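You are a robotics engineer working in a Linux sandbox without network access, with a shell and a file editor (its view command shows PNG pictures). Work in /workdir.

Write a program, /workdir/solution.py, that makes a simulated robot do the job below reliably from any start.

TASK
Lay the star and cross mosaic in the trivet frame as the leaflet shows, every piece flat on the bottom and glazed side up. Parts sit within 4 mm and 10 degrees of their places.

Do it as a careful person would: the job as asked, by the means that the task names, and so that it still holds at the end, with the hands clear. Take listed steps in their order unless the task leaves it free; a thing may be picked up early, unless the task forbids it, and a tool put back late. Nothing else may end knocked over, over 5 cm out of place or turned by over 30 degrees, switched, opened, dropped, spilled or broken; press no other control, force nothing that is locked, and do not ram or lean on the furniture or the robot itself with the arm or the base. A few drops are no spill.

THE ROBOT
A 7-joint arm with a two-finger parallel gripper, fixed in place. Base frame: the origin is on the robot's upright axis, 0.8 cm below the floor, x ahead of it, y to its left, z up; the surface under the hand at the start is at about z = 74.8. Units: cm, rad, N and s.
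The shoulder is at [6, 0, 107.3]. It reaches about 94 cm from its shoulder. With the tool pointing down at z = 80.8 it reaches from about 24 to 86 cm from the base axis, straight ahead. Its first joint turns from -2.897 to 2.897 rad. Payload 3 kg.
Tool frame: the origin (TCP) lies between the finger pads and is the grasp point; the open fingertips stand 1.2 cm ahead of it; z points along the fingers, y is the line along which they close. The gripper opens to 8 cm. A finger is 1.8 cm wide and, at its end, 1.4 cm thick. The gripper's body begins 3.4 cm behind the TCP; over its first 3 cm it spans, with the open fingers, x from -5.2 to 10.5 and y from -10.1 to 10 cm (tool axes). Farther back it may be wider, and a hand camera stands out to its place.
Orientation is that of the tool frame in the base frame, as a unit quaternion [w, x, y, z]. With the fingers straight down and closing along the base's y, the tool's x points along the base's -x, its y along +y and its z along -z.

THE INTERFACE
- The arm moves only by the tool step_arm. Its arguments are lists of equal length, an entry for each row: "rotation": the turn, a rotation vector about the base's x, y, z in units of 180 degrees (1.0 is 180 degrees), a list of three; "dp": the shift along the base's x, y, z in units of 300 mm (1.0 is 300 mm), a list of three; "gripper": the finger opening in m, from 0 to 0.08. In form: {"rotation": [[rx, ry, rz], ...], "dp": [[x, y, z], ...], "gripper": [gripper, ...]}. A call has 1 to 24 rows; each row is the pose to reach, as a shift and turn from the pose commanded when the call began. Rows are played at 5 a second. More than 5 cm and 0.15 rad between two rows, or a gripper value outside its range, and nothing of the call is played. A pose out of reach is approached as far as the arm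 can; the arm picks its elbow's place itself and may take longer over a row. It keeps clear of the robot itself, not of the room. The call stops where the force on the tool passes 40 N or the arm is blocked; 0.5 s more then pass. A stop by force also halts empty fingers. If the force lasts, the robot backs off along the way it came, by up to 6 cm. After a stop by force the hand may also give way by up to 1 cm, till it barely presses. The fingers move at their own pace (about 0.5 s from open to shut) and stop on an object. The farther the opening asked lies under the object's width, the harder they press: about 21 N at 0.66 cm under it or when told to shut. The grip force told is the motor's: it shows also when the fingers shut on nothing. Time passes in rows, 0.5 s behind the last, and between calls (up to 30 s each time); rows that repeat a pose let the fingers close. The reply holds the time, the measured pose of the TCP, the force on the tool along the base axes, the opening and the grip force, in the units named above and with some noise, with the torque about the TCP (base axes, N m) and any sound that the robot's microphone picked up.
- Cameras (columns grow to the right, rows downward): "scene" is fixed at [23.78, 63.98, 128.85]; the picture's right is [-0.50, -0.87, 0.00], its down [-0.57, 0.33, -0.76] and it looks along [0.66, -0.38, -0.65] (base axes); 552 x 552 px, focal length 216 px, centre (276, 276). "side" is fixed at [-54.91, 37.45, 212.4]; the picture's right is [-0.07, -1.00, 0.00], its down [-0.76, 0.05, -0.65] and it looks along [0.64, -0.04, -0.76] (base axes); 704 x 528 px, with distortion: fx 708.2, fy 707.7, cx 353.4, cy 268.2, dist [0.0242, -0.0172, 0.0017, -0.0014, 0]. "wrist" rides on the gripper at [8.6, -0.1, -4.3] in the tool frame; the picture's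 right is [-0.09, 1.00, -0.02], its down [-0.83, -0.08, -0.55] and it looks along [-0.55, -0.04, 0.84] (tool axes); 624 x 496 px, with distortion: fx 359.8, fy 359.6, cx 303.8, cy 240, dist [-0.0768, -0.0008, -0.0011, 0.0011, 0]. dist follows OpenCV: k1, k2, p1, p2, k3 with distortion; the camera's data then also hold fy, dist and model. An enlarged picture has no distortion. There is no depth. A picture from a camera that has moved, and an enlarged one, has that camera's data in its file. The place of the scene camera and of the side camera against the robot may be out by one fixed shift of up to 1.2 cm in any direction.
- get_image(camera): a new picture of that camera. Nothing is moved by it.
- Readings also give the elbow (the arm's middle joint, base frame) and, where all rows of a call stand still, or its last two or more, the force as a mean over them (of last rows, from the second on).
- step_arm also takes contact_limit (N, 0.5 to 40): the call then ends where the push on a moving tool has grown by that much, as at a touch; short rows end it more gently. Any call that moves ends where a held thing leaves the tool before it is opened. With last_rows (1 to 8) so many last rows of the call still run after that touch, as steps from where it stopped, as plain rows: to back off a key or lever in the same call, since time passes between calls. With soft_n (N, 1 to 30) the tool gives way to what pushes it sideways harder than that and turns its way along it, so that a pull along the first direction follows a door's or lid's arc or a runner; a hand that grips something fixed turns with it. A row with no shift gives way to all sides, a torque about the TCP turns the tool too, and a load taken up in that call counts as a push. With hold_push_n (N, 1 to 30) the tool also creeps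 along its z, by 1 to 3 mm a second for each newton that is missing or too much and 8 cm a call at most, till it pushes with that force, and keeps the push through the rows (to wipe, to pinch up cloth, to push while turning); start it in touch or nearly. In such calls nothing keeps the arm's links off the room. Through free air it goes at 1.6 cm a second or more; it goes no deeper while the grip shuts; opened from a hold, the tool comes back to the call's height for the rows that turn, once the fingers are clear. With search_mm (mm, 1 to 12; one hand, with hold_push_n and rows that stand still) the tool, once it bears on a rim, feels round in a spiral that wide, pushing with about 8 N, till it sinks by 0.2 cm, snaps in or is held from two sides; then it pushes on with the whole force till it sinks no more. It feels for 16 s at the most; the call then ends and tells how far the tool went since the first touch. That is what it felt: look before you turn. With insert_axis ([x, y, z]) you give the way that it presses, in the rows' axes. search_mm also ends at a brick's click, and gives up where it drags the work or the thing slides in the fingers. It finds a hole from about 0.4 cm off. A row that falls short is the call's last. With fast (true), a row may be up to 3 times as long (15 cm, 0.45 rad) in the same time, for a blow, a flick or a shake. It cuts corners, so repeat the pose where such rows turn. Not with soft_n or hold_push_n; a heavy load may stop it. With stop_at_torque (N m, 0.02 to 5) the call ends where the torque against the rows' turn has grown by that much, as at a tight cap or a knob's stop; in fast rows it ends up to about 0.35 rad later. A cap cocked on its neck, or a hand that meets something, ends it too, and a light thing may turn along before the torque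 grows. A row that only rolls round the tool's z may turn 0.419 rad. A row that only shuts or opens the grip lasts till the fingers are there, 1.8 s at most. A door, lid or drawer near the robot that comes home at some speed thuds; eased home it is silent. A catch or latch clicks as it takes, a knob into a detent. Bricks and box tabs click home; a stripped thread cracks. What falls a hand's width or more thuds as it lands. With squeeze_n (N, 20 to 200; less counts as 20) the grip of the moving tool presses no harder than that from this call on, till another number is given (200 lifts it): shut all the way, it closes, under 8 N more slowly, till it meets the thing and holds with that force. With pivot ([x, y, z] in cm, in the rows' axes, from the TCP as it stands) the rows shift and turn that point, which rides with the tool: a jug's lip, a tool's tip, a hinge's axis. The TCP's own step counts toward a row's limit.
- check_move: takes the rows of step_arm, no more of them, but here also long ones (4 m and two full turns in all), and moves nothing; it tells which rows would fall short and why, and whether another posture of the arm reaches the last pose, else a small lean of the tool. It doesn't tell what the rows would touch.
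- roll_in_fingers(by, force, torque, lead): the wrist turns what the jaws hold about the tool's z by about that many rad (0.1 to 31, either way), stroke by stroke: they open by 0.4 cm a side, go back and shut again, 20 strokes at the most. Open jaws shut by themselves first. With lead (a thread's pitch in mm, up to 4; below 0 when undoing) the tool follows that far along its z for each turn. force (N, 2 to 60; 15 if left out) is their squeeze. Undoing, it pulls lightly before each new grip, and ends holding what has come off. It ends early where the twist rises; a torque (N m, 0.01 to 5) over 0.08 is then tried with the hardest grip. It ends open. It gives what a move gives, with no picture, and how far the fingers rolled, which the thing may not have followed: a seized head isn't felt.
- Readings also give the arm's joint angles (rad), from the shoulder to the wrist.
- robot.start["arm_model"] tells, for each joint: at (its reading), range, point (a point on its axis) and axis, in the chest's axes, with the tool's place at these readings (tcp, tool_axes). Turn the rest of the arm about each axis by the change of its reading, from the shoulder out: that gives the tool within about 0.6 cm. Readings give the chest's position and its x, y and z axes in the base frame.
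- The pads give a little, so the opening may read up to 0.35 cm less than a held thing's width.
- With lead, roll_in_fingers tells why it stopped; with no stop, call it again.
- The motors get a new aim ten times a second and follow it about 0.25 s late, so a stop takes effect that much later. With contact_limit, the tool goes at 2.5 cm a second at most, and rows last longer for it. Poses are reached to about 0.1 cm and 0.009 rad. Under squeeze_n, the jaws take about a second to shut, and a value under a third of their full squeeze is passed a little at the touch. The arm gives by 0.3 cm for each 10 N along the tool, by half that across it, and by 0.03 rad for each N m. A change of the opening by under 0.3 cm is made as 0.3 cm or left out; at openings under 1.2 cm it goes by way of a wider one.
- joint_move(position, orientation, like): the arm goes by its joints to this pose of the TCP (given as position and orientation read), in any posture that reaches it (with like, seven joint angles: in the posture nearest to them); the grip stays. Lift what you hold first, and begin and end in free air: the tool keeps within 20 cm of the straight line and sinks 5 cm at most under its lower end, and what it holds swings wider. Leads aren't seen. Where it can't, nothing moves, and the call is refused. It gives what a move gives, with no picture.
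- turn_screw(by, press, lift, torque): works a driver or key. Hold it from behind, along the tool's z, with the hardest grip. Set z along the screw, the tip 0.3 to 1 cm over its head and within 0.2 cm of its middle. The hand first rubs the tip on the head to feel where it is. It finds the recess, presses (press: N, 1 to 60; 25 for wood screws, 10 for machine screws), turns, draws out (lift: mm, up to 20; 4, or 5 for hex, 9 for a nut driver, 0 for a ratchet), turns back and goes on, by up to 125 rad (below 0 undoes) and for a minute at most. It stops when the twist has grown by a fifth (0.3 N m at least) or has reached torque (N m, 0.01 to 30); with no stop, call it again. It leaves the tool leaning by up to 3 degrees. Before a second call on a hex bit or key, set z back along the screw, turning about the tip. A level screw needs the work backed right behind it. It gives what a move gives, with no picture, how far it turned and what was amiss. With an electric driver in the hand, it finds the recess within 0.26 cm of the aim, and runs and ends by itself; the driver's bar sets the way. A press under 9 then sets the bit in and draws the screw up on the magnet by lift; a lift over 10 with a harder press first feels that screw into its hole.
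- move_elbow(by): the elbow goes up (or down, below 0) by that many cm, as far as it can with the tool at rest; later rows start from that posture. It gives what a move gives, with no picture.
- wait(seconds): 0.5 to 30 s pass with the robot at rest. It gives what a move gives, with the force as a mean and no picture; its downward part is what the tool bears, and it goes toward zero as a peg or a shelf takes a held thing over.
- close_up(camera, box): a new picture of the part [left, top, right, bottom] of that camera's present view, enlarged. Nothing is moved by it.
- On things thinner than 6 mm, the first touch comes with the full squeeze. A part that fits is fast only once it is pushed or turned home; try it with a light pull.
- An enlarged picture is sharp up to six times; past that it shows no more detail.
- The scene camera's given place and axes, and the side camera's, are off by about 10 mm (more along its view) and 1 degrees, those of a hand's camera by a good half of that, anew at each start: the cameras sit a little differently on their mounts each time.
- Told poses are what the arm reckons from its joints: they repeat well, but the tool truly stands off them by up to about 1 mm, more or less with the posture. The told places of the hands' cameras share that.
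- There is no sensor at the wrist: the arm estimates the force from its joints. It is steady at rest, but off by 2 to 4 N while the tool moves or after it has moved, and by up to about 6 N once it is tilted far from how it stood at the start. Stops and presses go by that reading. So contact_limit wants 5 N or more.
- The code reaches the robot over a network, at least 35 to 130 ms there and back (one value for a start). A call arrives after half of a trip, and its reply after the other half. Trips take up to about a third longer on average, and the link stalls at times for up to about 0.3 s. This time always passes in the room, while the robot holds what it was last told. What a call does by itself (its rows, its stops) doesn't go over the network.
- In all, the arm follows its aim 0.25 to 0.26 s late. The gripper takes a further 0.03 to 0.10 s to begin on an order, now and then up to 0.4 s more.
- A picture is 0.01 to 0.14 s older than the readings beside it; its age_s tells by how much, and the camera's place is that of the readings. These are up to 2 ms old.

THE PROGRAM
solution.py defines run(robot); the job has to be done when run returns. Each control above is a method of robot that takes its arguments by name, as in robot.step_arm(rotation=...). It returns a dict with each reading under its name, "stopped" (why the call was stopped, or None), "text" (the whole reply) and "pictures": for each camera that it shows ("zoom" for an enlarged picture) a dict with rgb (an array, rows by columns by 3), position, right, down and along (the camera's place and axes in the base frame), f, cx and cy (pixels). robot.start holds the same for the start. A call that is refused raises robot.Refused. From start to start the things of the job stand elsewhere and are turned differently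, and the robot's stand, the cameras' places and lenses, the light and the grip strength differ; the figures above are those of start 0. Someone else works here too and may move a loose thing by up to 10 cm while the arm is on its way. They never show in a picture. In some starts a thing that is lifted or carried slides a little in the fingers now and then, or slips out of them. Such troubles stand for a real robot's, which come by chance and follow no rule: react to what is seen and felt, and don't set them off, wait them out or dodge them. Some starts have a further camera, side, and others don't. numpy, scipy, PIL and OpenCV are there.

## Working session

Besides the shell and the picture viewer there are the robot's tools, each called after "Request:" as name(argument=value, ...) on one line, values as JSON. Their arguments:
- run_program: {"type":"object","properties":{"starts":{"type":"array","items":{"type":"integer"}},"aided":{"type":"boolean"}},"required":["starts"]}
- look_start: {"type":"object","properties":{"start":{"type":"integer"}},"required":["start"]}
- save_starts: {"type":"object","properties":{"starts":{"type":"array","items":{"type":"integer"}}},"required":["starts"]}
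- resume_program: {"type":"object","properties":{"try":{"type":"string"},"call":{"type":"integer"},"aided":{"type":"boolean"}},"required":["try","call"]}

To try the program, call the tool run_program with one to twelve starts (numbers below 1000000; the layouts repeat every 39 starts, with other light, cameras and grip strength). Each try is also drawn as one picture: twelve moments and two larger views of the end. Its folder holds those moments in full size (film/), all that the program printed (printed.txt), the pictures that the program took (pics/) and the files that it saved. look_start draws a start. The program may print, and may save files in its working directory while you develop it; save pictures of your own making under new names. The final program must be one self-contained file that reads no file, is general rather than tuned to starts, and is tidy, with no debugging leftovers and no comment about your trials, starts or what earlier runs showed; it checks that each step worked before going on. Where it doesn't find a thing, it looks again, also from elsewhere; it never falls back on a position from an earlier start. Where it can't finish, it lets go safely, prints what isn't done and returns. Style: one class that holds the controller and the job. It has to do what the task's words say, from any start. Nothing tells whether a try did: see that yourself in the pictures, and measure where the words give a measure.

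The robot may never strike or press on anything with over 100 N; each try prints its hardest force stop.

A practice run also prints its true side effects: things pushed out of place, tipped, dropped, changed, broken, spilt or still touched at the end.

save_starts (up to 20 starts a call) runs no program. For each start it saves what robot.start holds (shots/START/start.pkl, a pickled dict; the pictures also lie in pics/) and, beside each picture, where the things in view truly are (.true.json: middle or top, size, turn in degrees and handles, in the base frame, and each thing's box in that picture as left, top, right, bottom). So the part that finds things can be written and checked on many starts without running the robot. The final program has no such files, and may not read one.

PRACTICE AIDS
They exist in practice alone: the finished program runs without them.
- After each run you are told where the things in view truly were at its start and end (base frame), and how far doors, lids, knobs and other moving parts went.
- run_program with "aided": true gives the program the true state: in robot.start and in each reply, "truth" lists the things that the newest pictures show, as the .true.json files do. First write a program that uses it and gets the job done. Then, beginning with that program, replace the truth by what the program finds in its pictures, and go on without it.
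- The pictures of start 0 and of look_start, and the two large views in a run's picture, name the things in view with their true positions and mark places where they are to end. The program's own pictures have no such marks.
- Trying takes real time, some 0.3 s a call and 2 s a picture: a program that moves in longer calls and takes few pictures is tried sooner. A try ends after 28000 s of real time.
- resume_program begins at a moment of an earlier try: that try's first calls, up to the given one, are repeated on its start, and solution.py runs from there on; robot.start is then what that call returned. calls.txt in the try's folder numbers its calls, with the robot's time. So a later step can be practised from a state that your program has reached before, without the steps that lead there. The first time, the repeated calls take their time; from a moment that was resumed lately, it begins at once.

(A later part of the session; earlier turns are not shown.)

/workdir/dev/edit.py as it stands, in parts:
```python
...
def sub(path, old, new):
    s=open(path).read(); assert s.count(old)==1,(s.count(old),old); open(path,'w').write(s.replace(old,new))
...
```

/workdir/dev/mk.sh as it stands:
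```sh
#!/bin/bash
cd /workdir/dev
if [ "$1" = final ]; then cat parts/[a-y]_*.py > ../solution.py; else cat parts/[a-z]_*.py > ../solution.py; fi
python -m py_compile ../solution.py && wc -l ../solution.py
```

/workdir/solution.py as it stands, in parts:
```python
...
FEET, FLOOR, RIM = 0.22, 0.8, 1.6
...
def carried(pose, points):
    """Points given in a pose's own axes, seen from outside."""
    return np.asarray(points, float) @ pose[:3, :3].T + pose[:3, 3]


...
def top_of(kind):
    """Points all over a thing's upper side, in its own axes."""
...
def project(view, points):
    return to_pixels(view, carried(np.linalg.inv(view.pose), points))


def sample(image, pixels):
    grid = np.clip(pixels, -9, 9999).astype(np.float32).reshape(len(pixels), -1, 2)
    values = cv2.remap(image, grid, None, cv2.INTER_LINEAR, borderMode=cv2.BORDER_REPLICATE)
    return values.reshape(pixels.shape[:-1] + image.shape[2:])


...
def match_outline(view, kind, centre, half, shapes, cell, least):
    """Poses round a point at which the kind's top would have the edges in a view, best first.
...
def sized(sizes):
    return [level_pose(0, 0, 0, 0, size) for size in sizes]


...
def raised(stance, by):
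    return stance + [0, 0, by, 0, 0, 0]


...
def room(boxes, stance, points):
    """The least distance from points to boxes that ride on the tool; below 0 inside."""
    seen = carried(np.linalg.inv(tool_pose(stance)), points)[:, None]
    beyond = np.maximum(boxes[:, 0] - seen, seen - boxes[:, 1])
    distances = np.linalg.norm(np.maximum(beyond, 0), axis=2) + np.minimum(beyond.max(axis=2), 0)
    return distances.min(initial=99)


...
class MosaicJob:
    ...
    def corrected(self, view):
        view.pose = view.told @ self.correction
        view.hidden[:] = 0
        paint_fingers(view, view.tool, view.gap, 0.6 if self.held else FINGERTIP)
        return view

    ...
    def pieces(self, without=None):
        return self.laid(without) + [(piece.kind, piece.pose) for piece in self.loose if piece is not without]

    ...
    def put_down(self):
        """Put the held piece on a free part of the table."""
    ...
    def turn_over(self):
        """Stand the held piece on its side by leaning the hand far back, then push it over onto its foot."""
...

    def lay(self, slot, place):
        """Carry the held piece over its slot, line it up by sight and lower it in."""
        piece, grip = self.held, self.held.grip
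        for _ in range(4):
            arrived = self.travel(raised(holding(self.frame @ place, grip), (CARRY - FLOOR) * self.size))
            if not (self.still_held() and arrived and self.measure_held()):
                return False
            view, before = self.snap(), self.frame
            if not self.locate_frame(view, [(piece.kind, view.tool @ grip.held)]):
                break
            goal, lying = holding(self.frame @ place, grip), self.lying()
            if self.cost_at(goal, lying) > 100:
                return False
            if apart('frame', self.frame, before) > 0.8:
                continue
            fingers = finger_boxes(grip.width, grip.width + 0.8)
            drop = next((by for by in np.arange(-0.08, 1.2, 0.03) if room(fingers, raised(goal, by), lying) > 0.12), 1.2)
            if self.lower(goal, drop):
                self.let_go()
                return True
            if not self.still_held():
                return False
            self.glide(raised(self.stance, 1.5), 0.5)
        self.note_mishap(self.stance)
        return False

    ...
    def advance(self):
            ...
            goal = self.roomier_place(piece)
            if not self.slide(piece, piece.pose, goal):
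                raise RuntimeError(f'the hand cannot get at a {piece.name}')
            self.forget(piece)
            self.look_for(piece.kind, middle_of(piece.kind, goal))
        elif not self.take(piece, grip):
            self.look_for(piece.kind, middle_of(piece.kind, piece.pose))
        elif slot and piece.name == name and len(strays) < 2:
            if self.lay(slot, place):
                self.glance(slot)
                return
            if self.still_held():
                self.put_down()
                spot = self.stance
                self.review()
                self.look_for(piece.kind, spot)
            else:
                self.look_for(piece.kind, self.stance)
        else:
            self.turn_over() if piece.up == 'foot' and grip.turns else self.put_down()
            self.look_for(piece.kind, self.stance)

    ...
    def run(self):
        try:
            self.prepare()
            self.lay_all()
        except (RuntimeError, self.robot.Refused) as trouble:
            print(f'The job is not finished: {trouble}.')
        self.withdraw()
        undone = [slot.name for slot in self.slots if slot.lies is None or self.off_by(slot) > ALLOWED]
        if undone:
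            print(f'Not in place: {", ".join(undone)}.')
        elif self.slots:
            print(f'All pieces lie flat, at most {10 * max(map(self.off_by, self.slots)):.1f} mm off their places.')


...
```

```bash
cd /workdir && sed -n 228,256p runs/034_start76/log.txt | cut -c1-330; sed -n 184,193p runs/034_start76/calls.txt | cut -c1-500; cat dev/parts/z_debug.py
```

```text
 240.0 c178    move S(62.70 14.84 76.86 y154.7 l0.0 r0.0) err [-0.1  -0.03  1.29] [ 0.04 -0.   -0.  ] gap 0.00 F [1.00, -1.20, 3.30] j [-0.09, 0.66, 0.32, 2.04, -0.41, 0.51, -2.17]
 241.2 c179    move S(62.82 14.46 76.86 y155.4 l0.0 r0.0) err [-0.01  0.93  1.19] [-0.09 -0.   -0.  ] gap 0.00 F [0.30, 1.10, 2.20] j [-0.09, 0.66, 0.32, 2.03, -0.41, 0.51, -2.19]
 243.3 c180    move S(62.82 14.46 83.86 y155.4 l0.0 r0.0) err [0.29 0.43 0.19] [-0.21 -0.   -0.  ] gap 0.00 F [2.90, 1.20, 1.70] j [-0.15, 0.51, 0.40, 2.07, -0.33, 0.62, -2.24]
 243.3 c180 slide <corner P(6.40 -6.40 0.80 y90.0 t0.0)> P(62.96 13.34 74.45 y54.8 t0.0) P(63.10 12.96 74.45 y55.5 t0.0) -> True
 244.3 c182    snap view43
 244.3 c182    fit frame [-0.09  0.02  0.08  0.    0.    0.  ] [0.75] [0.96]
 244.3 c182 locate_frame -> True P(61.32 22.56 73.59 y-34.5 t0.0)
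 244.3 c183    snap view44
 244.3 c183 inspect corner 1 [view44] RES P dz 0.00 FIT [ 0.45 -3.57  0.    0.    0.   -0.05] [1.] [0.97] off 0.08
 244.3 c183 plan [<corner P(15.99 46.00 73.58 y162.7 t0.0) glaze>] -> [<corner P(15.99 46.00 73.58 y162.7 t0.0) glaze>, None, None, None]
 244.3 c183 roomier_place <corner P(15.99 46.00 73.58 y162.7 t0.0) glaze> -> P(17.20 39.11 73.58 y162.7 t0.0)
 247.1 c184    move S(37.21 31.33 83.18 y146.4 l5.3 r0.0) err [-0.13 -0.08 -0.1 ] [0.14 0.   0.17] gap 0.00 F [1.90, -0.40, 0.00] j [0.08, 0.24, 0.64, 2.57, -0.15, 0.41, -1.71]
 249.0 c185    move S(14.81 46.09 82.58 y138.5 l10.0 r0.0) err [-0.85  0.31  0.46] [ 0.25  0.06 -0.01] gap 0.00 F [1.70, -0.10, 1.40] j [0.62, 0.33, 0.67, 2.55, -0.16, 0.27, -1.01]
 249.8 c186    move S(14.81 46.09 78.76 y138.5 l10.0 r0.0) err [ 0.45 -0.09  0.14] [0.37 0.13 0.13] gap 0.00 F [2.00, 2.00, 1.10] j [0.74, 0.44, 0.52, 2.52, -0.27, 0.18, -0.95]
 249.8 c187    move_elbow [0.93, 0.40, 0.40, 2.52, 0.06, 0.17, -1.19]
 253.2 c188    move S(14.81 46.09 76.66 y138.5 l10.0 r0.0) err [ 0.55  0.31 -0.06] [0.36 0.17 0.02] gap 0.00 F [1.40, 0.70, 1.20] j [0.96, 0.47, 0.36, 2.51, 0.03, 0.12, -1.18]
 255.2 c189 !! STOP S(14.81 46.09 76.14 y138.5 l10.0 r0.0) at S(14.86 46.06 76.28 y138.8 l10.1 r-0.0) stopped in row 6: the force on the tool passed its limit at 40 N (the readings are from after the stop); the commanded pose is now the measured one [1.10, -0.30, 2.60] []
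 256.0 c190    move S(14.81 46.09 76.16 y138.5 l10.0 r0.0) err [ 0.55 -0.49  1.2 ] [-0.22  0.06  0.03] gap 0.00 F [1.10, -0.70, 4.10] j [0.97, 0.47, 0.35, 2.51, 0.03, 0.11, -1.17]
 264.2 c192    move S(16.02 39.20 76.16 y138.5 l10.0 r0.0) err [-0.01  0.65  1.  ] [-0.22  0.06  0.03] gap 0.00 F [0.30, 1.60, 2.30] j [0.80, 0.41, 0.43, 2.70, 0.02, 0.01, -1.24]
 266.4 c193    move S(16.02 39.20 83.16 y138.5 l10.0 r0.0) err [ 0.19 -0.05  0.4 ] [-0.22  0.06  0.03] gap 0.00 F [1.40, 0.50, 0.40] j [0.47, 0.16, 0.81, 2.75, 0.21, 0.21, -1.35]
 266.4 c193 slide <corner P(15.99 46.00 73.58 y162.7 t0.0) glaze> P(15.99 46.00 73.58 y162.7 t0.0) P(17.20 39.11 73.58 y162.7 t0.0) -> True
 268.5 c194    move S(9.57 43.72 92.56 y138.5 l-36.0 r0.0) err [0.45 0.49 0.76] [-0.14 -0.03 -0.38] gap 0.00 F [3.30, 0.70, -0.60] j [0.94, 0.21, 0.73, 2.25, -0.56, 1.30, -0.41]
 269.6 c196    snap view45
 271.2 c197    move S(15.96 38.11 90.59 y138.5 l-6.0 r0.0) err [-0.16 -0.14  0.61] [ 0.27  0.13 -0.01] gap 0.00 F [1.80, 2.00, 1.60] j [0.79, -0.15, 0.56, 2.71, -0.01, 0.61, -1.06]
 272.2 c199    snap view46
 272.2 c199    fit frame [0. 0. 0. 0. 0. 0.] [0.] [0.]
 272.2 c199    fit corner [0. 0. 0. 0. 0. 0.] [0.] [0.]
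 272.2 c199    fit corner [0. 0. 0. 0. 0. 0.] [0.] [0.]
 272.2 c199    fit corner [0. 0. 0. 0. 0. 0.] [0.] [0.]
184 247.1 s step_arm
185 249.0 s step_arm
186 249.8 s step_arm
187 250.9 s move_elbow
188 253.2 s step_arm
189 255.2 s step_arm
190 256.0 s step_arm
191 260.5 s step_arm
192 264.2 s step_arm
193 266.4 s step_arm


# ======================= debugging tail
import pickle, time, traceback, functools, resource
_LOG = []; _PICS = []; _JOB = [None]
np.set_printoptions(precision=2, suppress=True, linewidth=250)
def _f(a):
    if isinstance(a, np.ndarray) and a.shape == (4, 4):
        return 'P(%.2f %.2f %.2f y%.1f t%.1f)' % (*a[:3, 3], yaw_of(a) / DEG, np.degrees(np.arccos(min(1, abs(a[2, 2]) / np.linalg.norm(a[:3, 2])))))
    if isinstance(a, np.ndarray) and a.shape == (6,) and a[2] > 50: return 'S(%.2f %.2f %.2f y%.1f l%.1f r%.1f)' % (*a[:3], *(a[3:] / DEG))
    if isinstance(a, SimpleNamespace):
        if hasattr(a, 'colours'): return 'view%d' % getattr(a, 'n', -1)
        return '<' + ' '.join(_f(v) for k, v in vars(a).items() if k in ('name', 'pose', 'place', 'width', 'cost', 'held', 'up')) + '>'
    if isinstance(a, (list, tuple)): return '[' + ', '.join(_f(x) for x in a[:13]) + ']'
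    if isinstance(a, (float, np.floating)): return '%.2f' % a
    return str(a)[:60].replace('\n', '')
def _log(*a): _LOG.append('%6.1f c%d ' % (_JOB[0].reading['time_s'], _JOB[0].robot.calls) + ' '.join(x if isinstance(x, str) else _f(x) for x in a))
def _wrap(name, after=None, args=True):
    if not hasattr(MosaicJob, name): return
    old = getattr(MosaicJob, name)
    def new(self, *a, **k):
        r = old(self, *a, **k)
        _log(name, *(a if args else ()), '->', r, *(after(self, *a) if after else ()))
        return r
    setattr(MosaicJob, name, new)
for _n in 'unwind turn_over tip_over topple plan take lay put_down search touch_floor resting_place roomier_place slide review look_for view_frame note_mishap'.split(): _wrap(_n)
_wrap('find_frame', lambda s: (s.frame, s.size)); _wrap('read_leaflet', lambda s: (s.leaflet, [x.name for x in s.slots[8:12]]))
_wrap('fit_mount', lambda s, *a: (len(a[0]), s.correction, s.frame, '%.4f' % s.size), False)
_wrap('survey', lambda s: (len(s.loose), ''.join(sorted(p.name[:2] for p in s.loose)), [p.vivid for p in s.loose if p.kind == 'star'], len(s.standing)))
_wrap('notice_tumbled', lambda s, v, k, c: ([p for p in s.loose if p.kind == k],))
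_wrap('set_fingers'); _wrap('measure_held', lambda s: (s.held.grip.held, max(f[2][0] for f in _FITS[-30:]), _FITS[-30][2]) if s.held else ())
_wrap('locate_frame', lambda s, *a: (s.frame,), False)
_wrap('lower', lambda s, g, d: ('off mm', 10 * (np.array(s.reading['position']) - raised(g, d)[:3])))
_FITS = []
_insp = MosaicJob.inspect
def _i(self, slot, sights):
    r = _insp(self, slot, sights); f = max(_FITS[-8 - len(sights):], key=lambda f: f[2].mean())
    dz = np.abs(ring_of(slot.kind, offset_pose(f[0] / 10))[:, 2]).max()
    _log('inspect', slot.name, str(next(i for i, x in enumerate(_JOB[0].slots) if x is slot)), [s.view for s in sights], 'RES', 'P' if r else 'None' if slot.lies is not None or len(sights) == 1 else 'Pempty', 'dz', dz, 'FIT', *f, 'off', _JOB[0].off_by(slot) if r else 0)
    return r
MosaicJob.inspect = _i
_play = MosaicJob.play
def _p(self, st, **k):
    r = _play(self, st, **k)
    if not r: _log('!! STOP', st[-1], 'at', self.stance, str(self.reading['stopped']), self.reading['force'], str([v for x, v in self.reading.items() if 'reach' in x]))
    else: _log('   move', st[-1], 'err', 10 * (np.array(self.reading['position']) - st[-1][:3]), (stance_of(read_pose(self.reading)) - st[-1])[3:] / DEG, 'gap', self.reading['finger_gap'], 'F', self.reading['force'], 'j', self.reading['joint angles'])
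    return r
MosaicJob.play = _p
_mv = make_view
def make_view(picture, correction):
    v = _mv(picture, correction); v.picture = picture; return v
_snap = MosaicJob.view_of
def _s(self, *a, **k):
    v = _snap(self, *a, **k); v.n = len(_PICS); cv2.imwrite('v%03d.png' % v.n, v.picture['rgb'][..., ::-1])
    _PICS.append(dict(picture={k: x for k, x in v.picture.items() if k != 'rgb'}, call=self.robot.calls, correction=self.correction, tool=v.tool, gap=v.gap, frame=self.frame, size=self.size, table=self.table, laid=self.laid(), t=self.reading['time_s'], truth=self.robot.truth,
                      held=(self.held.kind, self.held.grip.held) if self.held else None)); _log('   snap', v)
    return v
MosaicJob.view_of = _s
_fe = fit_edges
def fit_edges(sights, *a):
    r = _fe(sights, *a)
    who = [f.name for f in traceback.extract_stack(limit=5)]
    _FITS.append((r[0] * 10, r[1], r[2]))
    if not {'find_pieces', 'find_tumbled', 'inspect'} & set(who) and 'measure_held' not in who: _log('   fit', sights[0].kind, r[0] * 10, r[1], r[2])
    return r
class _Spy:
    def __init__(self, robot): self.r = robot; self.start = robot.start; self.Refused = robot.Refused; self.truth = None; self.calls = 0
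    def __getattr__(self, name):
        def call(**k):
            try: r = getattr(self.r, name)(**k); self.calls += 1
            except self.Refused as e: _log('!! REFUSED', name, str(e)); raise
            if name in ('get_image', 'close_up'): self.truth = r.get('truth')
            if name in ('move_elbow', 'joint_move'): _log('   ' + name, r['joint angles'])
            if any('sound' in x or 'heard' in x for x in r): _log('!! SOUND', str({x: v for x, v in r.items() if 'sound' in x or 'heard' in x}))
            return r
        return call
def _things(T): return T['things'] if isinstance(T, dict) else T
def _score(job, robot):
    T = _things(robot.get_image(camera='wrist')['truth'])
    t = [t for t in T if t['name'] == 'trivet frame'][0]; s = job.size; y = t['yaw'] * DEG
    F = level_pose(*(np.array(t['centre'][:2]) + turned([0, 3.5 * s], y)), t['foot_top_z'][0], y, s); out = []
    for slot in job.slots:
        P = F @ slot.place; want = carried(P, [*{'edge': (0, 1.58), 'corner': (1.53, 1.53)}.get(slot.kind, (0, 0)), THICK / 2])
        c = [t for t in T if t['name'] == slot.kind + ' piece']
        if not c: out.append((999, 0, 0)); continue
        t = min(c, key=lambda t: np.linalg.norm(t['centre'] - want))
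        out.append((10 * np.linalg.norm((t['centre'] - want)[:2]), 10 * abs(t['centre'][2] - want[2]), abs(wrapped(t['yaw'] * DEG - yaw_of(P), 2 * np.pi / SYMMETRY[slot.kind])) / DEG))
    _log('SCORE', str(np.round(out, 1).tolist())); print('worst mm/dz/deg', np.max(out, axis=0).round(1))
def run(robot):
    job = _JOB[0] = MosaicJob(_Spy(robot)); t0 = time.process_time()
    try:
        job.run()
        if 'truth' in robot.start and not job.empty_slots(): _score(job, robot)
    except Exception:
        _LOG.append('!! ' + traceback.format_exc()); print(traceback.format_exc()[-400:])
    open('log.txt', 'w').write('\n'.join(_LOG) + '\n')
    state = {k: v for k, v in vars(job).items() if k not in ('robot', 'reading')}
    pickle.dump((_PICS, state), open('log.pkl', 'wb'))
    print('cpu %.0f pics %d stops %d MB %d' % (time.process_time() - t0, len(_PICS), sum('!!' in l for l in _LOG), resource.getrusage(0).ru_maxrss / 1024))
```

View /workdir/runs/034_start76/film.png

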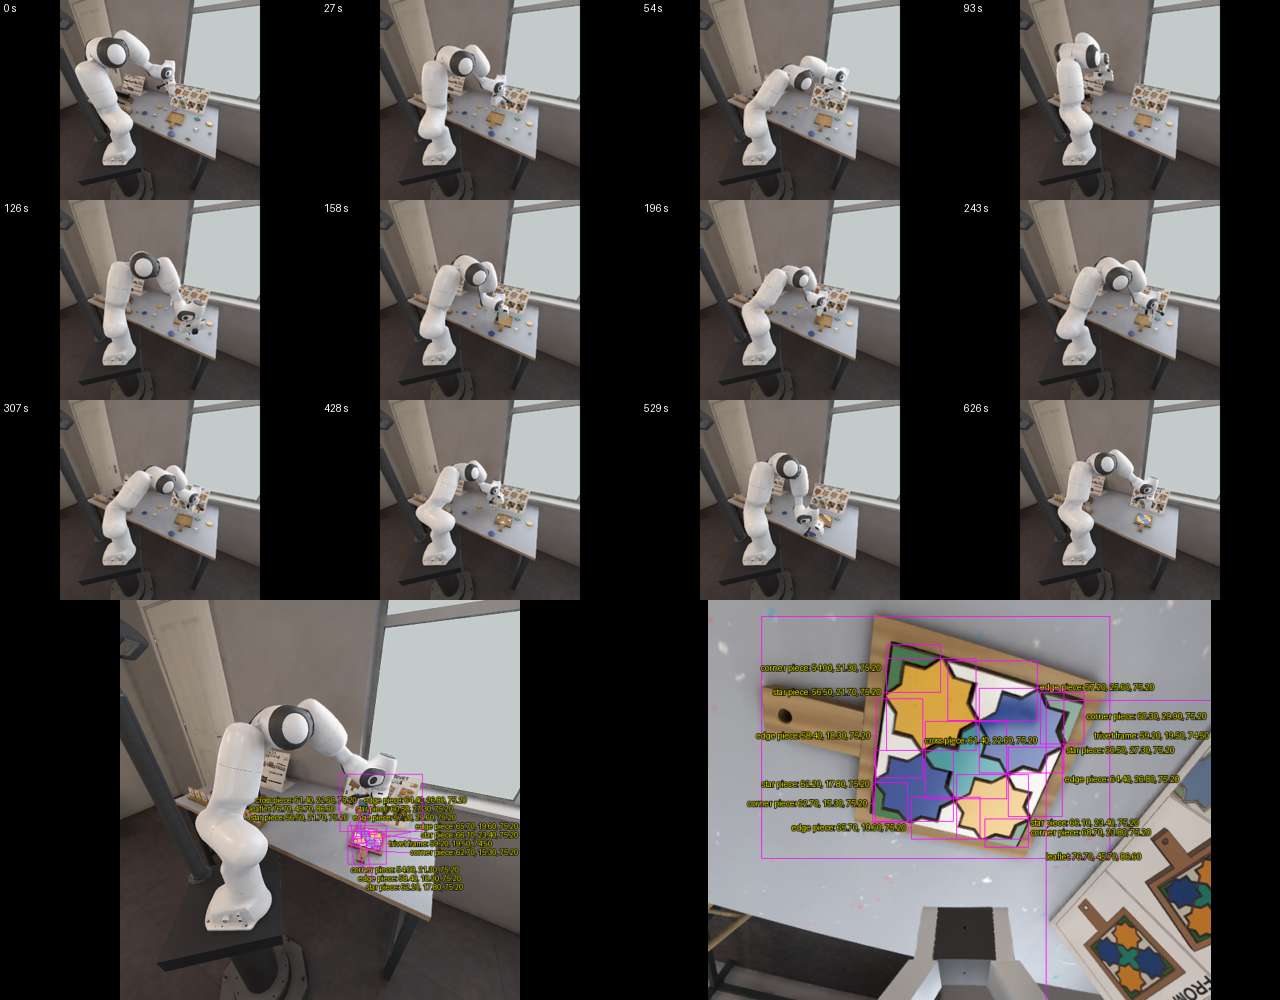

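```bash
cd /workdir && grep -H "passed its limit" runs/*/log.txt | cut -c1-260; echo; cat runs/034_start76/printed.txt; ls runs/034_start76 | grep -v '^v[0-9]'; grep -c . runs/034_start76/calls.txt; awk '{print $4}' runs/034_start76/calls.txt | sort | uniq -c; grep -v -E "^[0-9]+ [0-9.]+ s [a-z_]+$" runs/034_start79/calls.txt | head
```

```text
runs/016_start1/log.txt: 601.1 c415 !! STOP S(65.49 34.59 78.09 y64.8 l1.3 r13.5) at S(65.58 34.61 78.22 y65.1 l1.4 r13.5) stopped in row 1: the force on the tool passed its limit at 40 N (the readings are from after the stop); the commanded pose is now the me
runs/022_start54/log.txt:  40.1 c23 !! STOP S(64.59 35.85 75.55 y71.5 l0.0 r0.0) at S(64.63 35.80 76.32 y71.4 l0.1 r-0.1) stopped in row 19: the force on the tool passed its limit at 40 N (the readings are from after the stop); the commanded pose is now the me
runs/034_start76/log.txt: 255.2 c189 !! STOP S(14.81 46.09 76.14 y138.5 l10.0 r0.0) at S(14.86 46.06 76.28 y138.8 l10.1 r-0.0) stopped in row 6: the force on the tool passed its limit at 40 N (the readings are from after the stop); the commanded pose is now th

All pieces lie flat, at most 1.9 mm off their places.
worst mm/dz/deg [2.2 0.1 2. ]
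cpu 34 pics 137 stops 3 MB 213
calls.txt
film
film.png
log.pkl
log.txt
pics
printed.txt
solution.py
522
     68 close_up
     70 get_image
      2 move_elbow
    287 step_arm
     95 wait
```

```bash
cd /workdir && for s in 72 79; do echo == $s; grep -n -B3 -A9 '!! STOP' runs/034_start$s/log.txt | grep -E "STOP|slide|inspect|move S" | cut -c1-250 | tail -32; done
```

```text
== 72
30-  33.5 c21    move S(63.10 21.32 83.72 y60.5 l0.0 r0.0) err [ 0.64 -0.44 -0.27] [-0.22 -0.16 -0.04] gap 0.00 F [0.20, -2.00, 0.10] j [0.20, 0.53, 0.16, 1.99, -0.13, 0.64, -0.61]
31-  34.3 c22    move S(63.10 21.32 80.77 y60.5 l0.0 r0.0) err [ 0.64 -0.04  0.2 ] [ 0.03 -0.1   0.06] gap 0.00 F [0.30, 0.10, -0.90] j [0.21, 0.59, 0.15, 1.98, -0.15, 0.58, -0.60]
32-  37.0 c23    move S(63.10 21.32 77.47 y60.5 l0.0 r0.0) err [ 0.14 -0.44  0.2 ] [ 0.03 -0.1   0.06] gap 0.00 F [1.30, 0.80, 1.60] j [0.24, 0.66, 0.11, 1.96, -0.14, 0.53, -0.61]
33:  40.9 c24 !! STOP S(63.10 21.32 75.87 y60.5 l0.0 r0.0) at S(63.11 21.29 76.70 y60.5 l-0.1 r0.1) stopped in row 16: the force on the tool changed by as much as was asked; the commanded pose now lies on the row's line, as far along as the tool got 
34-  42.1 c25    move S(63.10 21.32 84.77 y60.5 l0.0 r0.0) err [-1.06 -0.04  0.4 ] [ 0.03  0.1  -0.06] gap 0.00 F [1.30, 0.10, 1.10] j [0.22, 0.50, 0.14, 2.00, -0.11, 0.65, -0.62]
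36-  42.9 c26    move S(63.13 23.62 85.09 y60.5 l0.0 r0.0) err [ 0.02 -0.37 -0.21] [ 0.03 -0.06 -0.1 ] gap 0.00 F [0.70, -1.50, 0.30] j [0.25, 0.52, 0.14, 1.96, -0.12, 0.67, -0.58]
42-  47.7 c29    move S(53.98 -1.28 109.65 y-1.5 l-30.0 r0.0) err [-0.23  0.88 -0.57] [-0.14  0.34  0.03] gap 0.00 F [0.60, 1.10, 0.70] j [0.09, 0.11, -0.12, 1.82, 0.01, 1.73, -0.01]
151- 167.3 c121    move S(64.75 14.06 83.65 y53.5 l0.0 r0.0) err [ 0.18 -0.06  0.13] [ 0.14 -0.21 -0.15] gap 0.00 F [1.30, -0.40, 1.40] j [0.04, 0.52, 0.19, 2.01, -0.17, 0.63, -0.58]
152- 168.1 c122    move S(64.75 14.06 80.45 y53.5 l0.0 r0.0) err [ 0.38 -0.16  0.04] [ 0.14 -0.21 -0.15] gap 0.00 F [-0.20, -0.30, 1.70] j [0.06, 0.59, 0.18, 2.00, -0.19, 0.57, -0.57]
153- 170.5 c123    move S(64.75 14.06 78.35 y53.5 l0.0 r0.0) err [0.38 0.04 0.04] [ 0.14 -0.21 -0.15] gap 0.00 F [0.40, 1.20, -0.20] j [0.06, 0.64, 0.17, 1.98, -0.20, 0.54, -0.56]
154: 172.6 c124 !! STOP S(64.75 14.06 77.83 y53.5 l0.0 r0.0) at S(64.80 14.06 77.95 y53.6 l-0.2 r-0.2) stopped in row 6: the force on the tool changed by as much as was asked; the commanded pose now lies on the row's line, as far along as the tool go
155- 173.4 c125    move S(64.75 14.06 77.83 y53.5 l0.0 r0.0) err [-0.42 -0.66  1.1 ] [0.14 0.31 0.36] gap 0.00 F [-0.20, -1.20, 2.30] j [0.05, 0.64, 0.17, 1.99, -0.19, 0.53, -0.58]
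156- 174.4 c126    move S(64.80 13.77 77.83 y52.5 l0.0 r0.0) err [-0.57  0.3   1.2 ] [-0.07  0.2   0.15] gap 0.00 F [-0.40, 1.00, 2.90] j [0.06, 0.64, 0.17, 1.99, -0.19, 0.53, -0.56]
157- 176.5 c127    move S(64.80 13.77 84.83 y52.5 l0.0 r0.0) err [-0.07 -0.2  -0.3 ] [-0.07  0.36  0.21] gap 0.00 F [-0.50, -0.90, -0.20] j [0.03, 0.50, 0.20, 2.02, -0.15, 0.64, -0.59]
158- 176.5 c127 slide <corner P(6.40 -6.40 0.80 y90.0 t0.0)> P(65.09 12.66 75.48 y58.6 t0.0) P(65.11 12.36 75.48 y57.7 t0.0) -> True
163- 177.6 c130 inspect corner 1 [view31] RES P dz 0.00 FIT [-1.22  4.58  0.    0.    0.   -0.03] [1.] [0.92] off 0.14
337- 349.4 c263    move S(59.28 23.75 79.27 y-31.9 l0.1 r-0.0) err [-0.14 -0.5  -0.1 ] [-0.1   0.15 -0.12] gap 1.57 F [-0.60, 0.10, 1.30] j [0.52, 0.56, -0.09, 2.08, 0.09, 0.50, 0.92]
338- 350.2 c264    move S(59.30 23.78 79.08 y-31.9 l0.1 r-0.0) err [0.48 0.16 0.63] [-0.1   0.15 -0.12] gap 1.57 F [0.20, 0.00, 1.00] j [0.52, 0.57, -0.09, 2.07, 0.09, 0.50, 0.92]
339- 351.2 c265    move S(59.28 23.77 78.84 y-31.9 l0.1 r-0.0) err [0.6  0.23 0.66] [-0.1   0.15 -0.12] gap 1.57 F [-0.40, -0.20, 0.70] j [0.52, 0.57, -0.09, 2.07, 0.09, 0.50, 0.92]
340: 355.2 c266 !! STOP S(59.26 23.76 77.27 y-31.9 l0.1 r-0.0) at S(59.25 23.73 77.39 y-32.0 l0.3 r-0.2) stopped in row 16: the force on the tool changed by as much as was asked; the commanded pose now lies on the row's line, as far along as the tool
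344- 358.7 c270    move S(59.25 23.73 77.39 y-32.0 l0.3 r-0.2) err [0. 0. 0.] [ 0.47 -0.   -0.  ] gap 2.38 F [-0.70, 0.20, 1.70] j [0.51, 0.61, -0.09, 2.07, 0.10, 0.47, 0.91]
346- 360.1 c271    move S(59.25 23.73 78.89 y-32.0 l0.3 r-0.2) err [0.1 0.2 0.5] [ 0.47 -0.   -0.  ] gap 2.38 F [-0.30, 0.60, 0.80] j [0.52, 0.57, -0.09, 2.08, 0.09, 0.50, 0.91]
347- 361.3 c272    move S(59.25 23.73 85.89 y-32.0 l0.3 r-0.2) err [-0.4  0.  -0.7] [ 0.47 -0.   -0.  ] gap 2.38 F [0.30, 0.80, -0.20] j [0.53, 0.42, -0.11, 2.10, 0.07, 0.63, 0.93]
== 79
34-  41.4 c25    move S(72.99 36.73 84.94 y68.7 l0.0 r0.0) err [-0.38 -0.11 -0.99] [-0.09 -0.03  0.16] gap 0.00 F [-0.10, 0.90, -0.90] j [0.42, 0.96, 0.13, 1.17, -0.12, 1.02, -0.64]
36-  42.1 c26    move S(73.82 39.08 86.42 y68.7 l0.0 r0.0) err [-1.08 -0.92 -1.14] [-0.18 -0.06 -0.09] gap 0.00 F [-1.80, 1.30, -0.80] j [0.45, 1.03, 0.13, 1.00, -0.12, 1.11, -0.63]
42-  47.3 c29    move S(53.67 5.62 109.85 y6.7 l-30.0 r0.0) err [-0.29 -0.63 -0.49] [ 0.03 -0.19  0.04] gap 0.00 F [2.10, 0.80, 0.10] j [0.24, 0.12, -0.13, 1.81, 0.01, 1.74, -0.01]
271- 292.6 c213    move S(80.72 39.82 83.85 y208.1 l-20.0 r0.0) err [0.23 0.54 0.31] [ 0.19  0.35 -0.17] gap 0.00 F [-2.70, 1.90, 0.30] j [0.25, 1.20, 0.44, 0.94, -0.54, 0.75, -2.94]
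272- 293.5 c214    move S(80.72 39.82 80.92 y208.1 l-20.0 r0.0) err [-0.17  0.14  0.2 ] [ 0.05  0.26 -0.16] gap 0.00 F [-2.20, 1.30, -0.50] j [0.27, 1.26, 0.43, 0.90, -0.54, 0.72, -2.94]
273- 295.9 c215    move S(80.72 39.82 78.82 y208.1 l-20.0 r0.0) err [ 0.03 -0.16 -0.5 ] [ 0.05  0.26 -0.16] gap 0.00 F [-0.90, 1.40, -0.40] j [0.28, 1.31, 0.42, 0.86, -0.55, 0.71, -2.94]
274: 298.3 c216 !! STOP S(80.72 39.82 78.30 y208.1 l-20.0 r0.0) at S(80.69 39.78 78.42 y208.1 l-19.7 r-0.2) stopped in row 6: the force on the tool changed by as much as was asked; the commanded pose now lies on the row's line, as far along as the to
275- 299.1 c217    move S(80.72 39.82 78.30 y208.1 l-20.0 r0.0) err [-0.07  0.54  1.3 ] [ 0.02 -0.14  0.17] gap 0.00 F [-1.30, 2.50, 3.30] j [0.28, 1.32, 0.41, 0.85, -0.55, 0.70, -2.94]
276- 300.2 c218    move S(80.93 39.82 78.30 y205.7 l-20.0 r0.0) err [0.3  0.22 1.4 ] [ 0.13 -0.06  0.11] gap 0.00 F [-2.90, 0.30, 2.60] j [0.29, 1.33, 0.40, 0.83, -0.55, 0.71, -2.90]
277- 302.3 c219    move S(80.93 39.82 85.30 y205.7 l-20.0 r0.0) err [0.3  0.12 0.3 ] [ 0.13 -0.06  0.11] gap 0.00 F [-1.80, -0.20, -0.10] j [0.26, 1.18, 0.42, 0.94, -0.54, 0.76, -2.89]
278- 302.3 c219 slide <corner P(6.40 6.40 0.80 y180.0 t0.0)> P(81.72 40.22 75.68 y158.7 t0.0) P(81.95 40.18 75.68 y156.3 t0.0) -> True
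283- 303.4 c222 inspect corner 2 [view47] RES P dz 0.00 FIT [1.87 0.64 0.   0.   0.   0.24] [1.] [0.97] off 0.24
416- 430.7 c324    move S(74.84 40.92 79.52 y66.7 l8.7 r0.0) err [0.29 0.31 0.17] [-0.18  0.22 -0.13] gap 1.66 F [-2.10, 1.70, -0.20] j [0.57, 1.14, -0.09, 1.01, 0.22, 0.88, -0.75]
417- 431.6 c325    move S(74.83 40.91 79.31 y66.7 l8.7 r0.0) err [ 0.07 -0.07 -0.16] [-0.18  0.22 -0.13] gap 1.66 F [-2.00, 1.70, -1.20] j [0.57, 1.14, -0.09, 1.01, 0.22, 0.87, -0.75]
418- 432.4 c326    move S(74.84 40.92 79.11 y66.7 l8.7 r0.0) err [-0.1  -0.4  -0.33] [-0.18  0.22 -0.13] gap 1.66 F [-1.30, 1.30, -1.30] j [0.57, 1.15, -0.08, 1.01, 0.22, 0.87, -0.75]
419: 436.2 c327 !! STOP S(74.85 40.94 77.52 y66.7 l8.7 r0.0) at S(74.88 40.92 77.66 y66.5 l9.0 r-0.1) stopped in row 16: the force on the tool changed by as much as was asked; the commanded pose now lies on the row's line, as far along as the tool go
423- 439.5 c331    move S(74.88 40.92 77.66 y66.5 l9.0 r-0.1) err [0. 0. 0.] [0. 0. 0.] gap 2.46 F [-1.00, 1.10, 0.00] j [0.57, 1.18, -0.08, 0.98, 0.22, 0.86, -0.75]
425- 440.9 c332    move S(74.88 40.92 79.16 y66.5 l9.0 r-0.1) err [ 0.1 -0.1  0.1] [0. 0. 0.] gap 2.46 F [-0.60, 1.20, 0.30] j [0.57, 1.15, -0.08, 1.01, 0.21, 0.87, -0.75]
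426- 442.0 c333    move S(74.88 40.92 86.16 y66.5 l9.0 r-0.1) err [-0.5 -0.3 -1.1] [-0.   -0.16 -0.03] gap 2.46 F [-0.50, 0.80, -0.70] j [0.57, 1.02, -0.08, 1.06, 0.20, 0.95, -0.74]
480- 491.1 c373    move S(88.55 11.84 80.04 y176.7 l-20.0 r-0.0) err [ 0.06  0.37 -0.2 ] [-0.05 -0.06  0.1 ] gap 5.82 F [-2.40, 0.50, -0.90] j [0.07, 1.16, 0.12, 1.03, -0.29, 0.62, -2.77]
482- 491.9 c374    move S(88.55 11.84 80.06 y176.7 l-20.0 r-0.0) err [ 0.06  0.47 -0.36] [-0.05 -0.06  0.1 ] gap 5.82 F [-2.40, 0.60, -1.00] j [0.07, 1.16, 0.12, 1.03, -0.29, 0.62, -2.77]
483: 493.9 c375 !! STOP S(82.39 26.07 80.06 y177.9 l-20.0 r-0.0) at S(83.09 24.45 80.06 y177.8 l-20.3 r-0.0) stopped in row 8: the held thing left the tool; the commanded pose is now the measured one [-1.60, 0.70, 0.00] []
485- 495.9 c377    move S(83.09 24.45 83.85 y177.8 l-20.3 r-0.0) err [ 0.3  -0.2  -0.19] [ 0.13  0.   -0.09] gap 0.00 F [-1.60, 1.00, -0.10] j [0.24, 0.98, 0.10, 1.26, -0.36, 0.59, -2.55]
486- 497.3 c378    move S(72.47 24.97 93.37 y177.8 l-36.0 r0.0) err [-0.57  0.16 -0.07] [ 0.14 -0.11  0.05] gap 0.00 F [-3.00, 1.60, -0.60] j [0.56, 0.51, -0.25, 1.93, -0.72, 0.17, -2.05]
488- 500.0 c381    move S(81.48 24.56 92.51 y177.8 l-6.0 r0.0) err [-0.28  0.38  0.51] [ 0.13 -0.2   0.12] gap 0.00 F [0.50, 0.70, 1.30] j [0.21, 0.92, 0.19, 1.07, -0.21, 1.07, -2.69]
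540- 545.4 c419    move S(34.99 36.17 80.03 y-31.7 l0.0 r0.0) err [-0.44  0.17  0.07] [0.09 0.11 0.03] gap 5.63 F [-0.30, 1.70, -1.70] j [1.36, 0.36, -0.40, 2.49, 0.41, 0.35, 1.16]
542- 546.2 c420    move S(34.99 36.17 80.04 y-31.7 l0.0 r0.0) err [-0.44  0.27 -0.07] [0.09 0.11 0.03] gap 5.63 F [-0.10, 1.70, -1.50] j [1.36, 0.36, -0.40, 2.49, 0.41, 0.35, 1.16]
543: 547.7 c421 !! STOP S(54.87 34.21 80.04 y6.1 l0.0 r0.0) at S(44.13 35.23 80.02 y-14.4 l0.1 r0.0) stopped in row 5: the held thing left the tool; the commanded pose is now the measured one [-1.10, 0.50, -0.60] []
545- 549.6 c423    move S(44.13 35.23 83.85 y-14.4 l0.1 r0.0) err [ 0.   -0.4  -0.49] [0. 0. 0.] gap 0.00 F [-0.50, 0.60, -1.40] j [1.17, 0.35, -0.39, 2.33, 0.28, 0.50, 0.80]
546- 551.4 c424    move S(54.40 32.48 93.37 y-14.4 l-36.0 r0.0) err [-0.24  0.    0.33] [ 0.13 -0.03 -0.04] gap 0.00 F [1.30, 1.30, 0.90] j [0.72, 0.56, -0.31, 1.64, 0.53, 1.52, 0.47]
548- 555.0 c427    move S(47.66 38.81 91.33 y48.8 l-36.0 r0.0) err [ 0.54 -0.04 -0.1 ] [ 0.2  -0.05 -0.21] gap 0.00 F [2.00, 0.30, 0.50] j [0.91, 0.65, -0.18, 1.52, 0.04, 1.61, -0.13]
549- 557.4 c428    move S(41.58 44.52 89.50 y105.6 l-36.0 r0.0) err [ 0.47  0.44 -0.07] [ 0.33 -0.11  0.07] gap 0.00 F [-1.20, 0.40, -0.30] j [1.11, 0.54, -0.08, 1.77, -0.42, 1.31, -0.61]
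```

```bash
cd /workdir && mkdir -p dev/old/v9 && cp dev/parts/* dev/old/v9/ && dev/mk.sh final && (python -m pyflakes solution.py 2>&1 | head; awk 'length>120 {print FILENAME": "FNR": "length": "$0}' dev/parts/[a-y]*.py); cat dev/edit.py; python - <<'E'
import ast,re
src=open('/workdir/solution.py').read()
t=ast.parse(src)
names=[n.name for n in ast.walk(t) if isinstance(n,ast.FunctionDef)]+[x.id for n in t.body if isinstance(n,ast.Assign) for tg in n.targets for x in ast.walk(tg) if isinstance(x,ast.Name)]
for n in names:
    if len(re.findall(r'\b'+n+r'\b',src))<2: print('unused',n)
for f in ast.walk(t):
    if isinstance(f,ast.FunctionDef):
        st={x.id for x in ast.walk(f) if isinstance(x,ast.Name) and isinstance(x.ctx,ast.Store)}|{a.arg for a in f.args.args}
        ld={x.id for x in ast.walk(f) if isinstance(x,ast.Name) and isinstance(x.ctx,ast.Load)}
        u=st-ld-{'_','self'}
        if u: print(f.name,u)
attrs={x.attr for x in ast.walk(t) if isinstance(x,ast.Attribute) and isinstance(x.ctx,ast.Store)}-{x.attr for x in ast.walk(t) if isinstance(x,ast.Attribute) and isinstance(x.ctx,ast.Load)}
print(attrs)
for m in ('contextlib','copy','functools','itertools','fft','ndimage','least_squares','minimize','cKDTree'): print(m,len(re.findall(r'\b'+m+r'\b',src)))
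E
```

```text
1622 ../solution.py
python3.13: No module named pyflakes
dev/parts/e_job.py: 292: 125:         self.wood = np.median([sample(view.colours, project(self.corrected(view), floor)) for view in views], axis=(0, 1, 2))
dev/parts/e_job.py: 360: 122:         points = np.vstack([carried(pose, top_of(kind)) for kind, pose in [('frame', self.frame), *self.pieces(without)]])
dev/parts/e_job.py: 457: 122:             for match in match_outline(view, 'frame', carried(frame, [0, 0, RIM]), 30, sized([self.size]), 0.25, 0.4)[:3]:
dev/parts/e_job.py: 499: 121:         glazed = slot.name == 'yellow star' or any(brightness > 0.3 or warmth < -0.26 for brightness, warmth, _ in tints)
dev/parts/e_job.py: 656: 123:             gaps = np.array([walls.query(outline + way * shift / length)[0].min() for way in np.arange(length, 0.1, -0.5)])
dev/parts/e_job.py: 825: 121:             drop = next((by for by in np.arange(-0.08, 1.2, 0.03) if room(fingers, raised(goal, by), lying) > 0.12), 1.2)
import re
def swap_method(path, name, new, indent='    '):
    s=open(path).read()
    m=re.search(r'^%sdef %s\(.*?(?=^%s(def |# ---|@)|^\S|\Z)'%(indent,name,indent), s, re.S|re.M) if indent else re.search(r'^def %s\(.*?\n(?=^\S|\Z)'%name, s, re.S|re.M)
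    assert m, name
    old=m.group(0); tail=old[len(old.rstrip('\n')):]
    open(path,'w').write(s[:m.start()]+(new.strip('\n')+tail if new.strip() else '')+s[m.end():])
def sub(path, old, new):
    s=open(path).read(); assert s.count(old)==1,(s.count(old),old); open(path,'w').write(s.replace(old,new))
J='/workdir/dev/parts/e_job.py'; Z='/workdir/dev/parts/z_debug.py'; C='/workdir/dev/parts/c_things.py'; B='/workdir/dev/parts/b_vision.py'; D='/workdir/dev/parts/d_hand.py'; A='/workdir/dev/parts/a_geometry.py'
unused __init__
lay {'slot'}
set()
contextlib 2
copy 7
functools 2
itertools 11
fft 5
ndimage 12
least_squares 2
minimize 2
cKDTree 7
```

```bash
cd /workdir && python - <<'E'
exec(open('dev/edit.py').read())
sub(J,"""        self.wood = np.median([sample(view.colours, project(self.corrected(view), floor)) for view in views], axis=(0, 1, 2))
""","""        colours = [sample(view.colours, project(self.corrected(view), floor)) for view in views]
        self.wood = np.median(colours, axis=(0, 1, 2))
""")
sub(J,"""        points = np.vstack([carried(pose, top_of(kind)) for kind, pose in [('frame', self.frame), *self.pieces(without)]])
""","""        things = [('frame', self.frame), *self.pieces(without)]
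        points = np.vstack([carried(pose, top_of(kind)) for kind, pose in things])
""")
sub(J,"""            for match in match_outline(view, 'frame', carried(frame, [0, 0, RIM]), 30, sized([self.size]), 0.25, 0.4)[:3]:
""","""            matches = match_outline(view, 'frame', carried(frame, [0, 0, RIM]), 30, sized([self.size]), 0.25, 0.4)
            for match in matches[:3]:
""")
sub(J,"""        glazed = slot.name == 'yellow star' or any(brightness > 0.3 or warmth < -0.26 for brightness, warmth, _ in tints)
""","""        glazed = slot.name == 'yellow star' or any(light > 0.3 or warmth < -0.26 for light, warmth, _ in tints)
""")
sub(J,"""            gaps = np.array([walls.query(outline + way * shift / length)[0].min() for way in np.arange(length, 0.1, -0.5)])
""","""            gaps = np.array([walls.query(outline + way * shift / length)[0].min()
                             for way in np.arange(length, 0.1, -0.5)])
""")
sub(J,"""            drop = next((by for by in np.arange(-0.08, 1.2, 0.03) if room(fingers, raised(goal, by), lying) > 0.12), 1.2)
""","""            drop = next((by for by in np.arange(-0.08, 1.2, 0.03)
                         if room(fingers, raised(goal, by), lying) > 0.12), 1.2)
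""")
sub(J,"""    def lay(self, slot, place):
        \"\"\"Carry the held piece over its slot, line it up by sight and lower it in.\"\"\"
""","""    def lay(self, place):
        \"\"\"Carry the held piece over its place in the frame, line it up by sight and lower it in.\"\"\"
""")
sub(J,"if self.lay(slot, place):","if self.lay(place):")
sub(J,"""            self.turn_over() if piece.up == 'foot' and grip.turns else self.put_down()
""","""            if piece.up == 'foot' and grip.turns:
                self.turn_over()
            else:
                self.put_down()
""")
sub(J,"""        except (RuntimeError, self.robot.Refused) as trouble:
""","""        except Exception as trouble:    # whatever went wrong, the hand has to let go safely
""")
E
dev/mk.sh final && awk 'length>120' solution.py | wc -l && grep -n '#' solution.py | grep -v -- '-----' ; grep -n -i -E "start [0-9]|trial|debug|truth|open\(|imwrite|pickle" solution.py
```

```text
1630 ../solution.py
0
22:# Nominal measures. The kit's true size is one common factor, which is measured.
26:GLAZE_BEVEL = (0.05, 0.11)      # inset and height
446:# The leaflet's sheet in its own measure: 90 wide, 64 high, from the top left.
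548:FLANGE, FINGERTIP = 20.7, 1.24     # behind and ahead of the TCP
551:# The rail, the box at its back, the camera, the wrist and the fingers, as boxes in the tool's axes.
638:    # A place, the tool's yaw, a cost, and the way in which the fingers keep off the piece's other arm.
673:CARRY = 3.3     # height of a carried piece over the table, in the kit's measure
674:SNUG = 0.2      # a laid piece is slid home if a corner of it is farther off than this
675:ALLOWED = 0.4   # how far off its place the task allows a piece to be
676:PRESS = 0.12    # aiming this far under a piece's top presses the fingertips on it with some 4 N
688:        self.mishaps = np.zeros((0, 6))     # stances at which something went wrong
691:        self.table = SHOULDER[2] - 33       # a first guess: the height of the robot's own plate
699:        self.toppled = []                   # spots at which a piece on its side was pushed
1366:                # After a stop the hand gives way until it barely presses.
1619:        except Exception as trouble:    # whatever went wrong, the hand has to let go safely
225:    trials = [shape @ level_pose(0, 0, 0, turn * period / turns) for shape in shapes for turn in range(turns)]
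228:    for index, trial in enumerate(trials):
229:        columns, rows = np.round((middle - points) @ trial[:2, :2].T / cell).astype(int).T
230:        facing = normals @ np.linalg.inv(trial[:2, :2]) @ [1, -1j]
238:    return [level_pose(*grid[peak], centre[2], 0) @ trials[winner[peak]] @ from_top
```

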